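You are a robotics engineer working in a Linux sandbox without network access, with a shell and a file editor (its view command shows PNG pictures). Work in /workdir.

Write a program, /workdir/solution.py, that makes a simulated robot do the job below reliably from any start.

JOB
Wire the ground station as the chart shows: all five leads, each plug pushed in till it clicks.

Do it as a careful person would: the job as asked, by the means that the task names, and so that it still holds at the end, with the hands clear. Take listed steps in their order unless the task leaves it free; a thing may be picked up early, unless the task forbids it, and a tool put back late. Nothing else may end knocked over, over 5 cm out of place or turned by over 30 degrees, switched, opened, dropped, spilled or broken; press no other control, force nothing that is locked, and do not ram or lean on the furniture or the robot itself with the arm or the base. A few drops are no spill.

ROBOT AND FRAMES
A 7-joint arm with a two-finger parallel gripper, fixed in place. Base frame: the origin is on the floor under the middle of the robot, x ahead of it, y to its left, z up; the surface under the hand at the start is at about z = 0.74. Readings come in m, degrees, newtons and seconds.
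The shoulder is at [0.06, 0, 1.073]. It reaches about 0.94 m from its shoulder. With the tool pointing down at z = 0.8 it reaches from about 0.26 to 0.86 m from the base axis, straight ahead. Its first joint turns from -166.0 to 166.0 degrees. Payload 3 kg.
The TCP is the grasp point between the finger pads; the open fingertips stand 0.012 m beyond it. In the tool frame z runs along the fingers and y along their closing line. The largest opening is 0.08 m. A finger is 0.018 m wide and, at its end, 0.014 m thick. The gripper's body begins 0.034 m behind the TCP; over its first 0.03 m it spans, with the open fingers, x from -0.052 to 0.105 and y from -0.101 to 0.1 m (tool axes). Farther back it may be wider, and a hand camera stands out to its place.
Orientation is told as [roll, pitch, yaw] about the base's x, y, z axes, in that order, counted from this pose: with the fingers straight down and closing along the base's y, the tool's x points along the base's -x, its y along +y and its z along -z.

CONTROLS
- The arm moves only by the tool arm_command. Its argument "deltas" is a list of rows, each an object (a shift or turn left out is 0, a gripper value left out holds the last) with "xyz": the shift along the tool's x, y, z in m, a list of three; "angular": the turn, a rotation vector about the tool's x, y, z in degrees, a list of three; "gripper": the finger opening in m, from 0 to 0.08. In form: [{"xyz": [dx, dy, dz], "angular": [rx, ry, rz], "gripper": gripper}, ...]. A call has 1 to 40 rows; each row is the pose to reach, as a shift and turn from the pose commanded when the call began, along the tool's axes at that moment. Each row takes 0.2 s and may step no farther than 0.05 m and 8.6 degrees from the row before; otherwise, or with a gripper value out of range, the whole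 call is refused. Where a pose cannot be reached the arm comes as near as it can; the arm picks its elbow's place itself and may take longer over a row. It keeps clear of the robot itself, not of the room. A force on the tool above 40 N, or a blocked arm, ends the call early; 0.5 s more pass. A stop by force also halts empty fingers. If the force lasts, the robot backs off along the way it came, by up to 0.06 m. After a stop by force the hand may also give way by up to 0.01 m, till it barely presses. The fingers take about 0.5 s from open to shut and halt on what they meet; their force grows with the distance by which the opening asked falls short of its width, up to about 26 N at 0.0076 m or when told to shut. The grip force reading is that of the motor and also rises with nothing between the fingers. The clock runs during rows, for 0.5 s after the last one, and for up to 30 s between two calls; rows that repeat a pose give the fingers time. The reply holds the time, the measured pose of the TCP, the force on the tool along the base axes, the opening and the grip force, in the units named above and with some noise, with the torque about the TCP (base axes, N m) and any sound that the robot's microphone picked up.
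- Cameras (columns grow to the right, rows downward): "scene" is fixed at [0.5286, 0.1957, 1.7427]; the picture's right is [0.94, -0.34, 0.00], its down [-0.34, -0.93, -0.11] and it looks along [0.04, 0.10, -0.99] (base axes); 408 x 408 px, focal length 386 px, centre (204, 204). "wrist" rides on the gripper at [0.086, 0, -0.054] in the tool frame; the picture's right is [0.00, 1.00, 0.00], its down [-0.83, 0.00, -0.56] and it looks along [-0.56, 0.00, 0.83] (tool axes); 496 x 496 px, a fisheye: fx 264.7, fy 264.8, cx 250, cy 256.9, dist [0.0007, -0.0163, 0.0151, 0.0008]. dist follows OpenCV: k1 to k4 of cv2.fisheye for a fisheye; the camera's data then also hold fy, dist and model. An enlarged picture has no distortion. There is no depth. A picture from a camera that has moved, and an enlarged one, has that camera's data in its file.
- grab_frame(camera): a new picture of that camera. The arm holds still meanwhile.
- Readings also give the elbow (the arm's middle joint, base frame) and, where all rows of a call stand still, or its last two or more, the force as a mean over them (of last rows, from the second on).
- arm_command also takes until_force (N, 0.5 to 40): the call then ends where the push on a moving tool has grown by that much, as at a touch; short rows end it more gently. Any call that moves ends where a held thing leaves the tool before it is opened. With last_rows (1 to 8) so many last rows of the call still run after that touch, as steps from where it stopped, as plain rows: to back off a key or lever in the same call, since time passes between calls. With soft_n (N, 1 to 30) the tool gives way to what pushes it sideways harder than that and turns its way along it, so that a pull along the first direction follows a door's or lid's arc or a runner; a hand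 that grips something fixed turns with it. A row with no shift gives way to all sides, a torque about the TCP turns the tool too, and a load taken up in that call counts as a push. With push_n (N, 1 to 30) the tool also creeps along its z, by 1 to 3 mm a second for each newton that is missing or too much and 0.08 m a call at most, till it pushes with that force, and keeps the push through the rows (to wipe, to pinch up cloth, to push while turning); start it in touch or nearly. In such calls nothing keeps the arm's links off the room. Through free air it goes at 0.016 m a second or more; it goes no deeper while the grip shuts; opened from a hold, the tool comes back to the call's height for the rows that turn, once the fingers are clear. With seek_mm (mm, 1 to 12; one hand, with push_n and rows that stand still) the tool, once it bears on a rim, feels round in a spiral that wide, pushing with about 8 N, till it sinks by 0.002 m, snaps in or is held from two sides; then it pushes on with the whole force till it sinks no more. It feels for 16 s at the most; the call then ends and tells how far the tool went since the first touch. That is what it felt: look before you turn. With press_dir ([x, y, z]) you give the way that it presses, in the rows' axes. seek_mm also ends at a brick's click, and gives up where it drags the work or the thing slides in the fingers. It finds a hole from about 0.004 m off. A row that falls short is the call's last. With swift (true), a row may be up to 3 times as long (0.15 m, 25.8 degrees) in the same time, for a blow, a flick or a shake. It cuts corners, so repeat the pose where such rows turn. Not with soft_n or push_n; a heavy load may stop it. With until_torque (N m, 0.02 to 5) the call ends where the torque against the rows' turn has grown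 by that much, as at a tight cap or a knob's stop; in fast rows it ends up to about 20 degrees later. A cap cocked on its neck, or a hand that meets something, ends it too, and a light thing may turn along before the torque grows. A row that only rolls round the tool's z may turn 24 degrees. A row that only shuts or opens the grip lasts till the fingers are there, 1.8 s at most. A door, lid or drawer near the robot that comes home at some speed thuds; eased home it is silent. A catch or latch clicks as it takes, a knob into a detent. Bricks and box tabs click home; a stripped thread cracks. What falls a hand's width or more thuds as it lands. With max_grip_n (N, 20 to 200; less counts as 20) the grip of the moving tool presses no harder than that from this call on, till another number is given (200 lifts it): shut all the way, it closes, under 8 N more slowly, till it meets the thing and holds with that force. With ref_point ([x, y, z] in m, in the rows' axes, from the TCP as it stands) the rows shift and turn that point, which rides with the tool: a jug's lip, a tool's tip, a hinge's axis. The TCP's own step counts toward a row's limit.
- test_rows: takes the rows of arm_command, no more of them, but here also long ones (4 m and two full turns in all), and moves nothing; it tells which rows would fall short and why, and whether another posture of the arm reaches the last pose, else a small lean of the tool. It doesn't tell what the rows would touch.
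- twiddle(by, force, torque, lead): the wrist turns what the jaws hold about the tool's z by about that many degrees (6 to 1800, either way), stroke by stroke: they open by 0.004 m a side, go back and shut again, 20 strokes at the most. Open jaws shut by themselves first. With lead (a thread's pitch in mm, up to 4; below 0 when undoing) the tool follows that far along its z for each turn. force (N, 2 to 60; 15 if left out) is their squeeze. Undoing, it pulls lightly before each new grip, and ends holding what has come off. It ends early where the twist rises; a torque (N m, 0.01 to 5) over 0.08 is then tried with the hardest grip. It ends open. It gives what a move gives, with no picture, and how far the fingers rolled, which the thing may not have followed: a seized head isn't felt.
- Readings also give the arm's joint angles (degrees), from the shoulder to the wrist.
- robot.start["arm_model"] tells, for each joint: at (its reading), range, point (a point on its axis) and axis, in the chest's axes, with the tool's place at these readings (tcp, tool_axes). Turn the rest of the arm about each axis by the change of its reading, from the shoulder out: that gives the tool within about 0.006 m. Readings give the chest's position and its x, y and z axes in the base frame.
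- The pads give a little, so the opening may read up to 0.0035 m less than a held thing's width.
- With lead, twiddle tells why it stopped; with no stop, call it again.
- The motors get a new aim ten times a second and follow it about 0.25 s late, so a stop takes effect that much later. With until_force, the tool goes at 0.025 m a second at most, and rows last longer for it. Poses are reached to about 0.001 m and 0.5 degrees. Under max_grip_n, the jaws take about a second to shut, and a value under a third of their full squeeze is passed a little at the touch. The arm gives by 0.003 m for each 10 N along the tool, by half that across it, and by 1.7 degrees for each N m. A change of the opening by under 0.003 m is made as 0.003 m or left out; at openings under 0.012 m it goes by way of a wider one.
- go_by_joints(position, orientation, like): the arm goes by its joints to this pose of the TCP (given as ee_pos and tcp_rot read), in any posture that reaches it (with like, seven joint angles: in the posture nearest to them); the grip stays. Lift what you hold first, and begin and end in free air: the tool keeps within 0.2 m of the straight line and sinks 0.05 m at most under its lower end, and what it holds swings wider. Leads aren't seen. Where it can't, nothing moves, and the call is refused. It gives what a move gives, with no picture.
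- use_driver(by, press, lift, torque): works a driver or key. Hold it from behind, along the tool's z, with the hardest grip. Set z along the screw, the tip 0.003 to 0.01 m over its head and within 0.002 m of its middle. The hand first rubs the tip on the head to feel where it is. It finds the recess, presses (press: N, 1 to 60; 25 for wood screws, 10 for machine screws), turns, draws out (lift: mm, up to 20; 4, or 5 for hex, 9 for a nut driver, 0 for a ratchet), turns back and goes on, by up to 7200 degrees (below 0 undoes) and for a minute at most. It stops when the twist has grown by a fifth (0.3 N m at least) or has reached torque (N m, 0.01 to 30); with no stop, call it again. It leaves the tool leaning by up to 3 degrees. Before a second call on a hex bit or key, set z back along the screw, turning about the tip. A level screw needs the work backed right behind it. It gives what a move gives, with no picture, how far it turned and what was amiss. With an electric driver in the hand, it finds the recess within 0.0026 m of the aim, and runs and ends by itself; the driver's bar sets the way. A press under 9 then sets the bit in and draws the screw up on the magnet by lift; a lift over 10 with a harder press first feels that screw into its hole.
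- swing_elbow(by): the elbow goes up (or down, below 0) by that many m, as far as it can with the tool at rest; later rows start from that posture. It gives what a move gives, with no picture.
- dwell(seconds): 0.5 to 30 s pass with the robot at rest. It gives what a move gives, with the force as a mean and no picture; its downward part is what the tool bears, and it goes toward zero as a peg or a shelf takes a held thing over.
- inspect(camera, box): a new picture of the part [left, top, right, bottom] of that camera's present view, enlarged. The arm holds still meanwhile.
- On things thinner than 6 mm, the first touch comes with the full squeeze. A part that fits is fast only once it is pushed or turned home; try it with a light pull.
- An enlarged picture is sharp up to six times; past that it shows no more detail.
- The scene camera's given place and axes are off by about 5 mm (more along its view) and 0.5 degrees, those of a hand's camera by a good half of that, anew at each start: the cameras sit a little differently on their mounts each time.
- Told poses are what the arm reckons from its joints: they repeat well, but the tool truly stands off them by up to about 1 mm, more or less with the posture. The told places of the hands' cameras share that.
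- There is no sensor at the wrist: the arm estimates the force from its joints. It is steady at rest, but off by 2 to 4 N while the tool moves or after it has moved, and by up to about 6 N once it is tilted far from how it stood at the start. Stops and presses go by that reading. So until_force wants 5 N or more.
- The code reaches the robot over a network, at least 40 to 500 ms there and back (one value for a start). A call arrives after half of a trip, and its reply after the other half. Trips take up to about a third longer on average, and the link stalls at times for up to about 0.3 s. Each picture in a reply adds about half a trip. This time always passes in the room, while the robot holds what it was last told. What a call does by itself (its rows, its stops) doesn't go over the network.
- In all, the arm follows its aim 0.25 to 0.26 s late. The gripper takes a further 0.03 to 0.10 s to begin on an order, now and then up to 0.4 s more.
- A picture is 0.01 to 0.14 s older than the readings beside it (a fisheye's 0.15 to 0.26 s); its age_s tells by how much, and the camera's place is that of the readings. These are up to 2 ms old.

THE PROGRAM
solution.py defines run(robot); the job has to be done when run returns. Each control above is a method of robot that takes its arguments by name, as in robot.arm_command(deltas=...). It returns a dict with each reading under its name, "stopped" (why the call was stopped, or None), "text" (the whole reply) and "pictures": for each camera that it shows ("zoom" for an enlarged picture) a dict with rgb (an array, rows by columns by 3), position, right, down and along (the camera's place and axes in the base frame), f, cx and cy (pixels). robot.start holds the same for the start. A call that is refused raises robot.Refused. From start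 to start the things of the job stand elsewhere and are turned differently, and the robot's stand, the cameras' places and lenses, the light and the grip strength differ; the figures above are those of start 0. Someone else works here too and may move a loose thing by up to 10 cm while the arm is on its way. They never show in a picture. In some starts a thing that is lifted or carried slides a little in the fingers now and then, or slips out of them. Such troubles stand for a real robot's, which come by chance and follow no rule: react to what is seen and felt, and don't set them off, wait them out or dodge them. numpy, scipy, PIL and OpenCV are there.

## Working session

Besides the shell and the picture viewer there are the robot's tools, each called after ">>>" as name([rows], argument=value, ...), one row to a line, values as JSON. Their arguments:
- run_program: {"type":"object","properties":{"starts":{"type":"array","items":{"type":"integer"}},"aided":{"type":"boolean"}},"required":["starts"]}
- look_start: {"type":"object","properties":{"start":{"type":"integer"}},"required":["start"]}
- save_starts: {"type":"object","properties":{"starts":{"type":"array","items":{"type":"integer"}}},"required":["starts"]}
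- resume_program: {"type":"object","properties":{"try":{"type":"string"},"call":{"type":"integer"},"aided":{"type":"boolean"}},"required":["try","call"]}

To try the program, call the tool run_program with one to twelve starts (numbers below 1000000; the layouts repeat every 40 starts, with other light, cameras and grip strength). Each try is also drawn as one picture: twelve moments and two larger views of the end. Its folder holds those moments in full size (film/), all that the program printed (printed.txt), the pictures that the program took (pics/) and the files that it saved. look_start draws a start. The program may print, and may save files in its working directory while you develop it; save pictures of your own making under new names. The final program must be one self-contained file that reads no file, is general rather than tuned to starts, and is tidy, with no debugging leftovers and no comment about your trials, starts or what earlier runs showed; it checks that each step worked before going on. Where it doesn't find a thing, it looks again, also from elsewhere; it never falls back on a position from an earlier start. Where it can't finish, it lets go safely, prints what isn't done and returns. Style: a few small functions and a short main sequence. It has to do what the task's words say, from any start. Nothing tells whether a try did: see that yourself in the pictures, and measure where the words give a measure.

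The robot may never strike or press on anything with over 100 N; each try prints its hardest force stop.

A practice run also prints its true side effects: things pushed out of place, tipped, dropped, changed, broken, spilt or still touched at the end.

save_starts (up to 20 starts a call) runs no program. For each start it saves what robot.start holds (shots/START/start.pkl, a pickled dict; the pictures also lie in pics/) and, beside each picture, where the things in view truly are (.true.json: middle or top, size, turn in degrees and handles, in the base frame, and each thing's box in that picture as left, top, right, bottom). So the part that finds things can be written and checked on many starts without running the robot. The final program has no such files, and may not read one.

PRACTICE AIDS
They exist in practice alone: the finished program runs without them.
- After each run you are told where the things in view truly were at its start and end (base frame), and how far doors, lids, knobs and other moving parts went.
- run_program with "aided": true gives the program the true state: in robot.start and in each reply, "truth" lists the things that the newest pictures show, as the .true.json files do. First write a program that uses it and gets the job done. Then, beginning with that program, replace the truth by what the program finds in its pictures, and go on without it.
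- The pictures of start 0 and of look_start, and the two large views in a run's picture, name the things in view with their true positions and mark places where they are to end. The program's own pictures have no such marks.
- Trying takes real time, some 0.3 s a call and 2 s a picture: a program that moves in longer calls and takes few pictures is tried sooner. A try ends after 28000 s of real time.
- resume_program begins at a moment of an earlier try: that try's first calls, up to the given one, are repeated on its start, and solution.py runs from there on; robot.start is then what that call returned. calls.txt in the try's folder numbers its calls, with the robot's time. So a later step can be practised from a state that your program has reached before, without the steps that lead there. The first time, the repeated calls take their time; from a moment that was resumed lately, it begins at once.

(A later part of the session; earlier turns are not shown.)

```bash
cd /workdir && ls . src tmp && cat build.sh && cat src/a_head.py src/b_arm.py
```

```text
.:
base0.py
base1.py
build.sh
dev.py
last.sh
pics
py
runs
shots
solution.py
src
start0
tmp

src:
a_head.py
aided1.py
b_arm.py
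c_station.py
collect.py
d_survey.py
dbg.py
e_leads.py
t3.py
t4.py
test2.py

tmp:
ba.pkl
ba0.py
ba1.py
base.py
cal.py
cal2.py
cal3.py
cal4.py
col.py
col2.py
det.py
held.py
m.png
m2.png
m_scene0.png
m_scene1.png
m_wrist0.png
m_wrist1.png
mid.py
mid2.py
ref.py
s0.png
t1.py
t2.py
t3.py
t4.py
t5.py
vis.py
#!/bin/bash
cd /workdir/src; cat "${@/%/.py}" > ../solution.py; cd ..; python3 -c "import solution"
"""Wires the ground station: five leads, each plug pushed into its socket till it clicks.

Lengths are in metres and angles in degrees. Past the survey, everything is planned in the
station's frame: the origin lies on the table under the first socket, x runs along the row of
boxes, y into their front and z up. A heading of 0 points straight at that front.
"""
from collections import namedtuple

import cv2
import numpy as np
from scipy import ndimage
from scipy.optimize import least_squares
from scipy.spatial.transform import Rotation

MM = 0.001
X, Y, Z = np.eye(3)
TABLE, SHOULDER = 0.74, np.array([0.06, 0, 1.073])

# Kinds of plug: its body, its metal nose, and the white bezel of the socket that takes it.
Kind = namedtuple('Kind', 'round width height body nose nose_width nose_height bezel')
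JACK = Kind(True, 10 * MM, 10 * MM, 27 * MM, 13 * MM, 3.5 * MM, 3.5 * MM, (12.2 * MM, 12.2 * MM))
BARREL = Kind(True, 11 * MM, 11 * MM, 28 * MM, 9 * MM, 5.5 * MM, 5.5 * MM, (13.2 * MM, 13.2 * MM))
USB_C = Kind(False, 13 * MM, 8 * MM, 23 * MM, 6.5 * MM, 8.3 * MM, 2.5 * MM, (15.3 * MM, 10.2 * MM))
USB_A = Kind(False, 17 * MM, 9 * MM, 27 * MM, 8.5 * MM, 12 * MM, 4.5 * MM, (19.2 * MM, 11.2 * MM))
HDMI = Kind(False, 21 * MM, 11 * MM, 29 * MM, 8.5 * MM, 14 * MM, 4.5 * MM, (23.4 * MM, 13.3 * MM))
RELIEF, CABLE = 9 * MM, 4 * MM

# The chart: each socket, its place along the row, and the lead and plug that it gets.
Socket = namedtuple('Socket', 'name x colour kind')
SOCKETS = [Socket('receiver VIDEO OUT', 0.000, 'yellow', JACK),
           Socket('receiver 9 V IN', 0.046, 'red', BARREL),
           Socket('recorder VIDEO IN', 0.100, 'yellow', JACK),
           Socket('recorder 5 V IN', 0.146, 'white', USB_C),
           Socket('recorder SCREEN OUT', 0.192, 'blue', HDMI),
           Socket('power unit 9 V OUT', 0.245, 'red', BARREL),
           Socket('power unit 5 V OUT', 0.291, 'white', USB_A),
           Socket('power unit 12 V OUT', 0.337, 'black', BARREL),
           Socket('monitor SCREEN IN', 0.398, 'blue', HDMI),
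           Socket('monitor 12 V IN', 0.450, 'black', BARREL)]
SOCKET_Z, BOX_TOP, BOX_DEPTH = 0.036, 0.062, 0.064
BOXES = {'red': (-0.025, 0.071), 'grey': (0.076, 0.216), 'green': (0.221, 0.361),
         'black': (0.366, 0.481)}


# ---------------------------------------------------------------- frames and pictures

def pose(place=(0, 0, 0), turn=np.eye(3)):
    matrix = np.eye(4)
    matrix[:3, :3], matrix[:3, 3] = turn, place
    return matrix


def euler(order, *angles):
    return Rotation.from_euler(order, np.squeeze(angles), degrees=True).as_matrix()


def apply(matrix, points):
    return np.asarray(points) @ matrix[:3, :3].T + matrix[:3, 3]


def yaw_of(frame):
    return np.degrees(np.arctan2(frame[1, 0], frame[0, 0]))


def hand(place, heading=0.0, lean=0.0):
    """The tool's pose with the camera behind the fingers, which lean ahead along the heading."""
    return pose(place, euler('yz', -lean, heading + 90) @ np.diag([-1.0, 1.0, -1.0]))


def ramp(value, low, high):
    return np.clip((value - low) / (high - low), 0, 1)


class View:
    """A picture with its camera, whose told pose is corrected by `mount` and put into `frame`."""

    def __init__(self, picture, frame=np.eye(4), mount=np.eye(4)):
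        self.picture = picture
        axes = np.array([picture['right'], picture['down'], picture['along']]).T
        self.camera = np.linalg.inv(frame) @ pose(picture['position'], axes) @ mount
        self.eye = self.camera[:3, 3]

    def project(self, points):
        lens = self.picture
        local = (np.asarray(points) - self.eye) @ self.camera[:3, :3]
        if lens.get('model') == 'fisheye':
            radius = np.maximum(np.hypot(local[..., 0], local[..., 1]), 1e-9)
            angle = np.minimum(np.arctan2(radius, local[..., 2]), 1.5)
            scale = angle * np.polyval([*lens['dist'][::-1], 1], angle ** 2) / radius
        else:
            scale = 1 / np.maximum(local[..., 2], 1e-6)
        focal = np.array([lens['f'], lens.get('fy', lens['f'])])
        return local[..., :2] * scale[..., None] * focal + (lens['cx'], lens['cy'])

    def sample(self, points):
        """The colours seen at a grid of points, black where they lie outside the picture."""
        pixels = np.clip(self.project(points), -1e4, 1e4).astype(np.float32)
        return cv2.remap(self.picture['rgb'].astype(np.float32), pixels, None, cv2.INTER_LINEAR)


def grid(origin, across, columns, down, rows):
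    return origin + columns[None, :, None] * across + rows[:, None, None] * down


def span(half, step):
    count = int(round(half / step))
    return np.arange(-count, count + 1) * step


# ---------------------------------------------------------------- the arm

def heading_of(tool):
    """The tool's heading, counted within the range that the wrist can turn through."""
    return (np.degrees(np.arctan2(-tool[1, 1], -tool[0, 1])) + 150) % 360 - 150


def between(start, end, step):
    """Poses from start to end, no farther apart than `step` and than a row may turn."""
    swing = heading_of(end) - heading_of(start)
    tilt = Rotation.from_matrix(start[:3, :3].T @ euler('z', -swing) @ end[:3, :3]).as_rotvec()
    shift = end[:3, 3] - start[:3, 3]
    turn = abs(swing) + np.degrees(np.linalg.norm(tilt))
    count = max(1, int(np.ceil(max(np.linalg.norm(shift) / step, turn / 8) - 1e-6)))
    return [pose(start[:3, 3] + part * shift, euler('z', part * swing) @ start[:3, :3]
                 @ Rotation.from_rotvec(part * tilt).as_matrix())
            for part in np.arange(1, count + 1) / count]


def shifted(tool, by):
    return pose(by) @ tool


class Arm:
    """Moves the tool and takes wrist pictures, in the frame of the station."""

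    def __init__(self, robot):
        self.robot, self.reading = robot, robot.start
        self.frame, self.mount, self.tip = np.eye(4), np.eye(4), np.eye(4)
        self.command = self.measured
        self.lens = robot.start['pictures']['wrist']
        self.camera = np.linalg.inv(self.command) @ View(self.lens).camera
        self.heard = []

    @property
    def told(self):
        turn = euler('xyz', self.reading['tcp_rot']) @ np.diag([-1.0, 1.0, -1.0])
        return pose(self.reading['ee_pos'], turn)

    @property
    def measured(self):
        return np.linalg.inv(self.frame) @ self.told @ self.tip

    @property
    def gap(self):
        return self.reading['finger_gap']

    def calibrate(self, frame, mount, tip):
        """Sets the station's frame, and how the camera and the fingers are off their told poses."""
        self.command = np.linalg.inv(frame) @ self.frame @ self.command @ np.linalg.inv(self.tip) @ tip
        self.frame, self.mount, self.tip = frame, mount, tip

    def overreach(self, tool):
        """How far the wrist would lie beyond the arm's reach, and the way out from the shoulder."""
        tool = self.frame @ tool
        outward = (tool[:3, 3] - SHOULDER) * (1, 1, 0)
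        outward /= np.linalg.norm(outward)
        aside = outward - (outward @ tool[:3, 2]) * tool[:3, 2]
        wrist = tool[:3, 3] - 0.207 * tool[:3, 2] - 0.088 * aside / np.linalg.norm(aside)
        return np.linalg.norm(wrist - SHOULDER) - 0.708, outward @ self.frame[:3, :3]

    def within_reach(self, tool):
        excess, outward = self.overreach(tool)
        return shifted(tool, -max(excess, 0) * outward)

    def send(self, path, grip=None, **options):
        """One call along the path; tells whether it ran to its end."""
        steps = [self.tip @ np.linalg.inv(self.command) @ point @ np.linalg.inv(self.tip) for point in path]
        rows = [{'xyz': step[:3, 3].tolist(),
                 'angular': Rotation.from_matrix(step[:3, :3]).as_rotvec(degrees=True).tolist()}
                for step in steps]
        if grip is not None:
            rows = [dict(row, gripper=float(grip)) for row in rows]
        self.reading = self.robot.arm_command(deltas=rows, **options)
        self.heard += [line for line in self.reading['text'].splitlines() if line.startswith('heard')]
        ended = self.reading['stopped'] or 'out of reach' in self.reading['text']
        self.command = self.measured if ended else path[-1]
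        return not ended

    def move(self, *targets, step=0.03, rest=0, **options):
        """Goes through the targets and stays for `rest` rows; tells whether nothing stopped it."""
        path = [self.command]
        for target in targets:
            path += between(path[-1], target, step)
        path = path[1:] + [path[-1]] * rest
        return all(self.send(path[first:first + 20], **options) for first in range(0, len(path), 20))

    def trim(self, target, within=0.3 * MM):
        """Takes out what the tool's measured place is still off the target."""
        for _ in range(3):
            error = target[:3, 3] - self.measured[:3, 3]
            if not within < np.linalg.norm(error) < 5 * MM:
                break
            self.move(shifted(self.command, error), rest=1)

    def view(self, picture):
        return View(picture, self.frame, self.mount)

    def look(self, points):
        """An enlarged wrist picture of the given points."""
        camera = self.told @ self.camera
        lens = dict(self.lens, position=camera[:3, 3], right=camera[:3, 0], down=camera[:3, 1],
                    along=camera[:3, 2])
        pixels = self.view(lens).project(np.reshape(points, (-1, 3)))
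        size = np.array(lens['rgb'].shape[1::-1]) - 1
        half = np.clip(np.ptp(pixels, axis=0).max() / 2, 42, size.min() // 2)
        middle = np.clip((pixels.min(0) + pixels.max(0)) / 2, half, size - half)
        box = [int(value) for value in (*(middle - half), *(middle + half))]
        return self.view(self.robot.inspect(camera='wrist', box=box)['pictures']['zoom'])


def corners(centre, half):
    return np.asarray(centre) + (np.indices((2, 2, 2)).reshape(3, -1).T * 2 - 1) * half
```

```bash
cd /workdir && cat src/c_station.py src/d_survey.py
```

```text
# ---------------------------------------------------------------- finding the station

def box_colours(rgb):
    """How much each pixel looks like the top of each of the four boxes."""
    red, green, blue = np.moveaxis(rgb, -1, 0)
    total = red + green + blue + 30
    seen = total > 45
    plain = ramp(blue / (np.maximum(red, green) + 5), 0.75, 0.9) * seen
    return {'red': ramp((red - np.maximum(green, blue)) / total, 0.15, 0.3),
            'green': ramp((green - np.maximum(red, blue)) / total, 0.02, 0.07),
            'grey': plain * ramp(total, 620, 520),
            'black': plain * ramp(total, 450, 330)}


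def box_stencil(colour, yaw, step):
    """Weights that reward a box's colour on its top and punish it just behind and beside it."""
    offsets = span(0.3, step)
    local = grid(0, X, offsets, Y, offsets) @ euler('z', yaw) + (0.228, 0, 0)
    left, right = BOXES[colour]
    beyond = np.maximum(np.maximum(left - local[..., 0], local[..., 0] - right),
                        local[..., 1] - BOX_DEPTH)
    top = (beyond < 0) & (local[..., 1] > 0)
    rim = (beyond > 0) & (beyond < 0.03) & (local[..., 1] > 0)
    if colour in ('red', 'green'):
        return (top / top.sum() - 0.7 * rim / rim.sum()).astype(np.float32)
    return (0.4 * top / top.sum()).astype(np.float32)


def find_boxes(views, centre, half, step, yaws):
    """The score and frame of the best match of the row of boxes, facing the robot."""
    points = grid(np.array([*centre[:2], TABLE + BOX_TOP]), X, span(half, step), Y, span(half, step))
    looks = [box_colours(view.sample(points)) for view in views]
    maps = {colour: np.mean([look[colour] for look in looks], 0, np.float32) for colour in BOXES}
    best = (0, None)
    for yaw in yaws:
        turn = euler('z', yaw)
        score = sum(cv2.filter2D(maps[colour], -1, box_stencil(colour, yaw, step),
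                                 borderType=cv2.BORDER_CONSTANT) for colour in BOXES)
        score[points @ turn[:, 1] < 0.3] = 0
        if score.max() > best[0]:
            middle = points[np.unravel_index(score.argmax(), score.shape)]
            best = (score.max(), pose(middle - turn @ (0.228, 0, BOX_TOP), turn))
    return best


# A known point, on the station or (with the tool's pose) on the hand, and where a picture shows it.
Sighting = namedtuple('Sighting', 'point tool picture pixel')
PAD_CORNER = np.array([9, 9.4, 9.7]) * MM


def mouth(socket):
    return np.array([socket.x, 0, SOCKET_Z])


def bezel_match(view, socket, reach, step):
    """How well the socket's white bezel fits at each shift within `reach` on the boxes' front."""
    width, height = socket.kind.bezel
    across, down = span(width / 2 + 2 * MM, step)[None], span(height / 2 + 2 * MM, step)[:, None]
    outside = (np.hypot(across, down) - width / 2 if socket.kind.round
               else np.maximum(abs(across) - width / 2, abs(down) - height / 2))
    bezel = ramp(outside, 0.3 * MM, -0.3 * MM) * ramp(outside, -3.6 * MM, -2.8 * MM)
    front = view.sample(grid(mouth(socket), X, span(across.max() + reach, step),
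                             Z, span(down.max() + reach, step)))
    return cv2.matchTemplate(front.min(2), bezel.astype(np.float32), cv2.TM_CCOEFF_NORMED)


def peak(score, step):
    """Where a map of shifts along x and z peaks, between its cells."""
    row, column = np.clip(np.unravel_index(score.argmax(), score.shape), 1, len(score) - 2)
    fine = [0.5 * (a - c) / min(a - 2 * b + c, -1e-6)
            for a, b, c in (score[row, column - 1:column + 2], score[row - 1:row + 2, column])]
    across, up = (np.array([column, row]) + np.clip(fine, -1, 1) - len(score) // 2) * step
    return across * X + up * Z


def sight_sockets(view, sockets, reach):
    """A sighting of each of the sockets whose bezel shows clearly."""
    shift = peak(sum(np.maximum(bezel_match(view, socket, reach, 0.5 * MM), 0) ** 2
                     for socket in sockets), 0.5 * MM)
    near = View(view.picture, np.linalg.inv(pose(-shift) @ view.camera
                                            @ np.linalg.inv(View(view.picture).camera)))
    scores = [(socket, bezel_match(near, socket, 4 * MM, 0.2 * MM)) for socket in sockets]
    return [Sighting(mouth(socket), None, view.picture,
                     near.project(mouth(socket) + peak(score, 0.2 * MM)))
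            for socket, score in scores if score.max() > 0.78]


def sight_fingers(arm, gap):
    """Sightings of the corners at the fingertips where the dark pads meet the white fingers."""
    arm.move(arm.command, rest=3, grip=gap)
    tool, step, sightings = arm.told, 0.2 * MM, []
    picture = arm.look(apply(arm.measured, corners(PAD_CORNER * (1, 0, 1), (0, gap / 2 + 0.024, 0.012)))).picture
    view = View(picture, tool, arm.mount)
    across, down = np.meshgrid(span(6 * MM, step), span(6 * MM, step))
    pattern = np.where((down > 0) | (across > 4.8 * MM), 0.5, across > 0).astype(np.float32)
    for side in (-1, 1):
        corner = (PAD_CORNER + arm.gap / 2 * Y) * (1, side, 1)
        seen = view.sample(grid(corner, side * Y, span(14 * MM, step), Z, span(14 * MM, step)))
        score = cv2.matchTemplate(seen.mean(2), pattern, cv2.TM_CCOEFF_NORMED)
        outward, _, deeper = peak(score, step)
        if score.max() > 0.7:
            sightings.append(Sighting(corner, tool, picture,
                                      view.project(corner + (0, side * outward, deeper))))
    return sightings


def adjust(arm, sightings):
    """Fits the station's frame, the camera's mount and the fingers' place; gives the misfit."""
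    def unpack(x):
        shift, turn, camera_shift, camera_turn, fingers = x.reshape(5, 3)
        frame = pose(arm.frame[:3, 3] + shift * MM, euler('xyz', turn + (0, 0, yaw_of(arm.frame))))
        return frame, pose(camera_shift * MM, euler('xyz', camera_turn)), pose(fingers * MM)

    def misfit(x):
        frame, mount, tip = unpack(x)
        errors = []
        for point, tool, picture, pixel in sightings:
            view = View(picture, frame if tool is None else tool @ tip, mount)
            scale = np.linalg.norm(point - view.eye) / picture['f'] / MM
            errors += list((view.project(point) - pixel) * scale * (1 if tool is None else 3))
        spread = np.array([30, 30, 30, 0.02, 0.1, 5, 4, 4, 4, 0.4, 0.4, 0.4, 1, 1, 1])
        return np.array([*errors, *(0.2 * x / spread), 0.2 * (frame[2, 3] - TABLE) / MM])

    fit = least_squares(misfit, np.zeros(15), loss='soft_l1', f_scale=0.4)
    arm.calibrate(*unpack(fit.x))
    return np.sqrt(np.mean(fit.fun[:2 * len(sightings)] ** 2)) * MM


def survey(arm):
    """Looks at the sockets from several sides, to fix their places and the camera's mount."""
    arm.move(hand((0.225, -0.12, 0.24)), rest=2, grip=0.08)
    whole = View(arm.robot.grab_frame(camera='wrist')['pictures']['wrist'])
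    score, frame = find_boxes([whole], apply(arm.frame, (0.228, 0, 0)), 0.36, 0.004,
                              yaw_of(arm.frame) + np.arange(-12, 13))
    if score < 1.3:
        return False
    arm.calibrate(frame, np.eye(4), np.eye(4))
    arm.move(hand((0.225, -0.15, 0.09), 0, -15))
    fingers = sight_fingers(arm, 0.06) + sight_fingers(arm, 0.02)
    arm.move(arm.command, grip=0.08)
    sightings = []
    for x, heading, lean in [(0.225, 0, 25), (0.06, 0, 25), (0.06, 25, 0), (0.06, -25, 0),
                             (0.19, 25, 0), (0.27, -25, 0), (0.39, 0, 25), (0.39, 25, 5),
                             (0.39, -25, 5)]:
        place = (x, 0, 0.09 + 0.001 * lean) - 0.055 * euler('z', heading) @ Y
        arm.move(arm.within_reach(hand(place, heading, lean)), rest=2)
        sockets = [socket for socket in SOCKETS if abs(socket.x - x) < 0.09]
        view = arm.look([corners(mouth(socket), (0.015, 0, 0.015)) for socket in sockets])
        sightings += sight_sockets(view, sockets, 0.008 if len(sightings) > 4 else 0.02)
        error = adjust(arm, sightings + fingers) if sightings else np.inf
    return len(sightings) >= 16 and len(fingers) >= 3 and error < 0.7 * MM


def find_station(arm):
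    """Sets the arm's frame to the station's; looks again from higher up and round about."""
    robot, start = arm.robot, arm.measured
    views = [View(picture) for picture in robot.start['pictures'].values()]
    for swing in (0, -40, 40, None):
        score, frame = max((find_boxes(some, (0.2, 0), 0.95, 0.008, range(-180, 180, 4))
                            for some in (views, views[:1], views[1:])), key=lambda found: found[0])
        if score > 1.0:
            arm.calibrate(frame, np.eye(4), np.eye(4))
            if survey(arm):
                return True
        if swing is not None:
            lookout = pose(0.08 * Z, euler('z', swing)) @ start
            arm.move(shifted(arm.command, 0.1 * Z), np.linalg.inv(arm.frame) @ lookout, rest=2)
            views = [View(robot.grab_frame(camera=name)['pictures'][name])
                     for name in ('scene', 'wrist')]
    return False
```

```bash
cd /workdir && cat src/e_leads.py src/dbg.py dev.py
```

```text
# ---------------------------------------------------------------- seeing the leads

COLOURS = ['yellow', 'red', 'white', 'blue', 'black']


def shades(rgb):
    """Each pixel's lightness, and its blue and its red against its green, on a log scale."""
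    red, green, blue = np.moveaxis(np.log(cv2.GaussianBlur(rgb.astype(np.float32), (0, 0), 0.6) + 8), -1, 0)
    return np.dstack([red, blue - green, red - green])


def against_table(rgb):
    """The shades less those of the bare wood round about."""
    full = shades(rgb)
    small = full[::4, ::4]
    wood = (abs(small[..., 1] + 0.33) < 0.2) & (abs(small[..., 2] - 0.16) < 0.2) & (small[..., 0] > 4.5)
    table = middle = np.median(small[wood], 0) if wood.any() else np.float32([5.2, -0.3, 0.15])
    for _ in range(3):
        wood = (abs(small - table) < (0.45, 0.09, 0.07)).all(2)[..., None].astype(np.float32)
        weight = cv2.GaussianBlur(wood, (0, 0), 7)[..., None]
        table = (cv2.GaussianBlur(small * wood, (0, 0), 7) + 0.01 * middle) / (weight + 0.01)
    return full - cv2.resize(table, full.shape[1::-1])


def lead_colours(rgb):
    """How much each pixel looks like each of the leads."""
    light, blue, red = np.moveaxis(against_table(rgb), -1, 0)
    cool = blue - red
    reddish, bluish = ramp(red, 0.15, 0.55), ramp(cool, 0.5, 0.7)
    return np.array([ramp(blue, -0.15, -0.52) * ramp(red, 0.35, 0.2) * ramp(light, -0.7, -0.5),
                     reddish,
                     ramp(cool, 0.1, 0.24) * ramp(light, -0.5, -0.3) * (1 - bluish),
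                     bluish,
                     ramp(2.5 * cool - light, 0.5, 0.85) * ramp(light, -0.3, -0.5) * (1 - bluish) * ramp(cool, -0.2, -0.05)],
                    np.float32)


class LeadView(View):
    """A view that is sorted into the colours of the leads."""

    def __init__(self, view):
        self.__dict__.update(view.__dict__)
        self.colours = lead_colours(self.picture['rgb'])

    def likeness(self, points):
        """For each colour, how much of it is seen at a grid of points; NaN outside the picture."""
        pixels = np.clip(self.project(points), -1e4, 1e4).astype(np.float32)
        return np.array([cv2.remap(layer, pixels, None, cv2.INTER_LINEAR, borderValue=np.nan)
                         for layer in self.colours])


def agreed(views, points):
    """The mean likeness over the views that show each point, and the least sign of any lead."""
    seen = np.array([view.likeness(points) for view in views])
    count = np.isfinite(seen[:, 0]).sum(0)
    least = np.nan_to_num(seen.sum(1), nan=9).min(0)
    return np.nansum(seen, 0) / np.maximum(count, 1), np.where(count > 1, least, 0)


def carve(views, centre, half, step):
    """Points in space that every view shows as part of a lead, and the colour of each."""
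    flat = grid(np.array([*centre[:2], 0]), X, span(half[0], step), Y, span(half[1], step))
    points, colours = [], []
    for height in np.arange(2, 48, 3) * MM:
        layer = flat + height * Z
        mean, least = agreed(views, layer)
        solid = (least > 0.45) & (mean.max(0) > 0.55) & (layer[..., 1] < -0.004 - 0.55 * height)
        points.append(layer[solid])
        colours.append(mean.argmax(0)[solid])
    return np.vstack(points), np.concatenate(colours)


# A plug's pose has its origin in the middle of its body, and its y axis out through its nose.
Plug = namedtuple('Plug', 'colour kind pose score')


def plug_parts(kind):
    """Points whose hulls make up a plug's body and its strain relief."""
    turn = np.linspace(0, 2 * np.pi, 16, endpoint=False)
    circle = np.outer(np.cos(turn), X) + np.outer(np.sin(turn), Z)
    half, edge = np.array([kind.width, kind.body, kind.height]) / 2, 1 * MM
    if kind.round:
        body = [circle * (half[0] - less) + side * (half[1] - edge + less) * Y
                for side in (-1, 1) for less in (0, edge)]
    else:
        body = [corners((0, 0, 0), half - 0.8 * edge * (1 - axis)) for axis in (X, Y, Z)]
    relief = [circle * 3.5 * MM - half[1] * Y, circle * 2.7 * MM - (half[1] + RELIEF) * Y]
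    return np.vstack(body), np.vstack(relief)


def silhouette(view, parts, place):
    mask = np.zeros(view.colours.shape[1:], np.uint8)
    for part in parts:
        pixels = np.clip(view.project(apply(place, part)), -1e3, 2e3)
        cv2.fillConvexPoly(mask, cv2.convexHull(np.int32(pixels * 16)), 255, cv2.LINE_8, 4)
    return mask


def fit_plug(views, evidence, plug, place, steps):
    """Climbs to the plug's pose `place(x)` whose outline takes in the most evidence for it."""
    parts = plug_parts(plug.kind)
    areas = [max(cv2.countNonZero(silhouette(view, parts, plug.pose)), 1) for view in views]

    def score(x):
        masks = [silhouette(view, parts, place(x)) for view in views]
        return np.mean([cv2.mean(signs, mask)[0] * cv2.countNonZero(mask) / area
                        for signs, mask, area in zip(evidence, masks, areas)])

    x, steps = np.zeros(len(steps[0])), np.array(steps, float)
    best = score(x)
    for size in (2, 1, 0.5, 0.25):
        for _ in range(8):
            trials = x + size * np.vstack([steps, -steps])
            scores = [score(trial) for trial in trials]
            if max(scores) <= best:
                break
            x, best = trials[np.argmax(scores)], max(scores)
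    return plug._replace(pose=place(x), score=best)


def refine_plug(views, plug):
    """Fits a loose plug's place, height and heading to the views that show it."""
    views = [view for view in views if np.isfinite(view.likeness(plug.pose[None, None, :3, 3])).all()]
    own = [view.colours[COLOURS.index(plug.colour)] for view in views]
    evidence = [mine - np.clip(1 - 0.7 * view.colours.sum(0) - 0.3 * mine, 0, 1) for view, mine in zip(views, own)]
    sight = np.mean([view.eye for view in views], 0) - plug.pose[:3, 3]
    sight = sight @ plug.pose[:3, :3] / sight[2]
    return fit_plug(views, evidence, plug, lambda x: plug.pose @ pose(x[:3] * MM, euler('z', x[3])),
                    [(1, 0, 0, 0), (0, 1, 0, 0), (*sight, 0), (0, 0, 0, 3)])


def plug_stencil(kind):
    """Points on and about a lying plug, with weights for showing its colour there."""
    wide, long = kind.width / 2, kind.body / 2
    along = np.linspace(-0.85, 0.85, 7) * long
    groups = [(1.0, [(x * (wide - 1.5 * MM), y) for x in (-1, 0, 1) for y in along]),
              (0.3, [(0, -long - y * MM) for y in (2, 5, 8, 11, 14)]),
              (-0.5, [(x * (wide + 2.5 * MM), y) for x in (-1, 1) for y in along]),
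              (-0.4, [(x * wide, long + y * MM) for x in (-0.8, 0.8) for y in (3, 6)]
               + [(0, long + kind.nose + y * MM) for y in (3, 6, 9)]),
              (-0.2, [(x * max(wide - MM, 5.5 * MM), -long - y * MM) for x in (-1, 1) for y in (4, 8)])]
    return (np.array([point for _, points in groups for point in points]),
            np.array([weight / len(points) for weight, points in groups for _ in points]))


def find_plugs(views, centre, half):
    """Plugs lying in the area, the likeliest first."""
    flat = grid(np.array([*centre[:2], 5 * MM]), X, span(half[0], MM), Y, span(half[1], MM))
    mean, _ = agreed(views, flat)
    mean *= flat[..., 1] < -0.008
    headings, found = np.arange(-180, 180, 5), []
    for colour, kind in dict.fromkeys((socket.colour, socket.kind) for socket in SOCKETS):
        own = mean[COLOURS.index(colour)]
        likeness = np.pad(own + 0.4 * np.clip(mean.sum(0) - own, 0, 1), 40)
        cells = np.argwhere((cv2.blur(own, (7, 7)) > 0.5) & (cv2.blur(own, (41, 41)) < 0.6))
        points, weights = plug_stencil(kind)
        offsets = np.rint([points @ euler('z', heading)[:2, :2].T / MM for heading in headings]).astype(int) + 40
        scores = np.array([likeness[cells[:, :1] + offset[:, 1], cells[:, 1:] + offset[:, 0]] @ weights
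                           for offset in offsets])
        while scores.size and scores.max() > 0.6:
            turn, cell = np.unravel_index(scores.argmax(), scores.shape)
            place = flat[tuple(cells[cell])] * (1, 1, 0) + kind.height / 2 * Z
            found.append(Plug(colour, kind, pose(place, euler('z', headings[turn])), scores.max()))
            scores[:, np.linalg.norm(cells - cells[cell], axis=1) < 4] = 0
    plugs = []
    for plug in sorted(found, key=lambda plug: -plug.score):
        if not any(other.colour == plug.colour and overlap(other, plug) for other in plugs):
            plugs.append(plug)
    return plugs


def overlap(plug, other):
    across, along, _ = apply(np.linalg.inv(plug.pose), other.pose[:3, 3])
    return abs(across) < plug.kind.width / 2 + 3 * MM and abs(along) < plug.kind.body / 2 + 8 * MM


def follow_cable(points, plug):
    """Poses along the plug's cable, a centimetre apart, as far as it can be followed."""
    place = apply(plug.pose, -(plug.kind.body / 2 + RELIEF - 3 * MM) * Y)
    heading, poses = yaw_of(plug.pose), []
    for _ in range(14):
        near = points[np.linalg.norm((points - place)[:, :2], axis=1) < 0.02]
        support = {}
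        for turn in range(-24, 25, 4):
            across, along, _ = ((near - place) @ euler('z', heading + turn)).T
            ahead = (abs(across) < 2.5 * MM) & (along < -4 * MM) & (along > -0.017)
            weight = len(np.unique((near[ahead, :2] / MM).round(), axis=0)) * (1 - abs(turn) / 100)
            support[weight] = heading + turn, near[ahead, 2]
        if max(support) < 3:
            break
        heading, heights = support[max(support)]
        place = place - 0.01 * euler('z', heading) @ Y
        place[2] = CABLE / 2 if heights.min() < 3 * MM else np.median(heights)
        poses.append(pose(place, euler('z', heading)))
    return poses

# ---- development only
import pickle, time
LOG=[]; _look=Arm.look; _send=Arm.send; _adjust=adjust; _sight=sight_sockets
def _truth(arm,T):
    out=[]
    for t in T or []:
        if 'plug' in t['name']:
            yaw=np.degrees(np.arctan2(arm.frame[1,0],arm.frame[0,0]))
            out.append(dict(colour=t['name'].split()[0],c=apply(np.linalg.inv(arm.frame),t['centre']),heading=(t['yaw']-yaw+180)%360-180,tilt=t['tilt'],size=t['size']))
    return out
class Spy:
    def __init__(s,robot): s._r=robot; s.start=robot.start; s.Refused=robot.Refused; s.n=0; s.truth=None; s.arm=None
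    def __getattr__(s,name):
        def call(**kw):
            r=getattr(s._r,name)(**kw); s.n+=1
            if r.get('pictures'): s.truth=r.get('truth')
            return r
        return call
def look(arm,points):
    import sys
    v=_look(arm,points)
    LOG.append(dict(n=arm.robot.n,tag=sys._getframe(1).f_code.co_name,frame=arm.frame.copy(),mount=arm.mount.copy(),tool=arm.measured,gap=arm.gap,truth=_truth(arm,arm.robot.truth),note=dict(NOTE)))
    return v
NOTE={}
Arm.look=look
def send(arm,path,grip=None,**o):
    ok=_send(arm,path,grip,**o)
    st=arm.reading['stopped']
    if st and 'as much as was asked' not in st: print('   !! call',arm.robot.n,st[:150],arm.reading['wrist_force'])
    elif 'out of reach' in arm.reading['text']: print('   !! reach',arm.robot.n,[l for l in arm.reading['text'].splitlines() if 'out of reach' in l][0][44:])
    elif ok and np.linalg.norm(arm.measured[:3,3]-path[-1][:3,3])>0.009: print('   !! short',arm.robot.n,arm.measured[:3,3]-path[-1][:3,3])
    return ok
Arm.send=send
def adjust(arm,s):
    e=_adjust(arm,s); NOTE['cal']=(len(s),e); SIGHT[:]=[(p,t,{k:v for k,v in pic.items() if k!='rgb'},px) for p,t,pic,px in s]; return e
SIGHT=[]
def dump():
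    pickle.dump(LOG,open('log.pkl','wb')); pickle.dump(SIGHT,open('sight.pkl','wb'))
np.set_printoptions(suppress=True,precision=4,legacy='1.25')
import json,pickle,glob,numpy as np,cv2
def load(path):
    """picture png + json -> dict"""
    d=json.load(open(path[:-4]+'.json'))
    for k in('position','right','down','along','dist'):
        if k in d: d[k]=np.array(d[k],float)
    d['rgb']=cv2.imread(path)[:,:,::-1].copy()
    return d
def start(s): return pickle.load(open(f'/workdir/shots/{s}/start.pkl','rb'))
def truth(s):
    T={}
    for c in('scene','wrist'):
        for t in json.load(open(f'/workdir/shots/{s}/pics/000_{c}.true.json'))['things']:
            T[(t['name'],tuple(t['centre']))]=t
    return list(T.values())
def axes(p): return np.array([p['right'],p['down'],p['along']])
def project(p,X):
    c=(np.asarray(X,float)-p['position'])@axes(p).T
    if p.get('model')=='fisheye':
        r=np.hypot(c[...,0],c[...,1]); t=np.arctan2(r,c[...,2]); k=p['dist']
        td=t*(1+k[0]*t**2+k[1]*t**4+k[2]*t**6+k[3]*t**8); s=td/np.maximum(r,1e-9)
    else: s=1/c[...,2]
    return np.stack([p['cx']+p['f']*c[...,0]*s,p['cy']+p.get('fy',p['f'])*c[...,1]*s],-1)
def ray(p,uv):
    uv=np.asarray(uv,float)
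    x=(uv[...,0]-p['cx'])/p['f']; y=(uv[...,1]-p['cy'])/p.get('fy',p['f'])
    if p.get('model')=='fisheye':
        td=np.hypot(x,y); t=td.copy(); k=p['dist']
        for _ in range(10): t=td/(1+k[0]*t**2+k[1]*t**4+k[2]*t**6+k[3]*t**8)
        s=np.sin(t)/np.maximum(td,1e-9); c=np.stack([x*s,y*s,np.cos(t)],-1)
    else:
        c=np.stack([x,y,np.ones_like(x)],-1); c/=np.linalg.norm(c,axis=-1,keepdims=True)
    return c@axes(p)
def onz(p,uv,z):
    d=ray(p,uv); return p['position']+d*((z-p['position'][2])/d[...,2])[...,None]
def save(path,rgb): cv2.imwrite(path,np.ascontiguousarray(rgb[:,:,::-1]))
def montage(files,out,cols=4,size=None):
    ims=[cv2.imread(f) if isinstance(f,str) else np.ascontiguousarray(f[:,:,::-1]) for f in files]
    if size: ims=[cv2.resize(i,(size,int(size*i.shape[0]/i.shape[1])),interpolation=cv2.INTER_AREA if size<i.shape[1] else cv2.INTER_CUBIC) for i in ims]
    h=max(i.shape[0] for i in ims); w=max(i.shape[1] for i in ims); rows=-(-len(ims)//cols)
    W=np.zeros((rows*h,min(cols,len(ims))*w,3),np.uint8)
    for k,i in enumerate(ims): W[k//cols*h:k//cols*h+i.shape[0],k%cols*w:k%cols*w+i.shape[1]]=i
    cv2.imwrite(out,W)
from scipy.spatial.transform import Rotation as Rot
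np.set_printoptions(suppress=True,linewidth=160,legacy='1.25')
def warp(p,c,a,b,w,h,res):
    X=c+(np.arange(w)-(w-1)/2)[None,:,None]*res*a+(np.arange(h)-(h-1)/2)[:,None,None]*res*b
    uv=project(p,X).astype(np.float32)
    return cv2.remap(p['rgb'],uv[...,0],uv[...,1],cv2.INTER_CUBIC)
def fix(p,x):
    A=axes(p); A2=Rot.from_rotvec(x[3:6]).as_matrix().T@A
    return dict(p,position=p['position']+x[:3]@A,right=A2[0],down=A2[1],along=A2[2])
import importlib.util,os
def lib(*names):
    g={}
    for n in names: exec(compile(open(f'/workdir/src/{n}.py').read(),n,'exec'),g)
    return g
def runlog(run):
    d=glob.glob(f'/workdir/runs/{int(run):03d}_*')[0] if str(run).isdigit() else run
    L=pickle.load(open(d+'/log.pkl','rb'))
    F=sorted(glob.glob(d+'/pics/*_zoom.png'),key=lambda f:int(os.path.basename(f).split('_')[0]))
    for l,f in zip(L,F[len(F)-len(L):]): l['file']=f; l['run']=os.path.basename(d)
    return L
```

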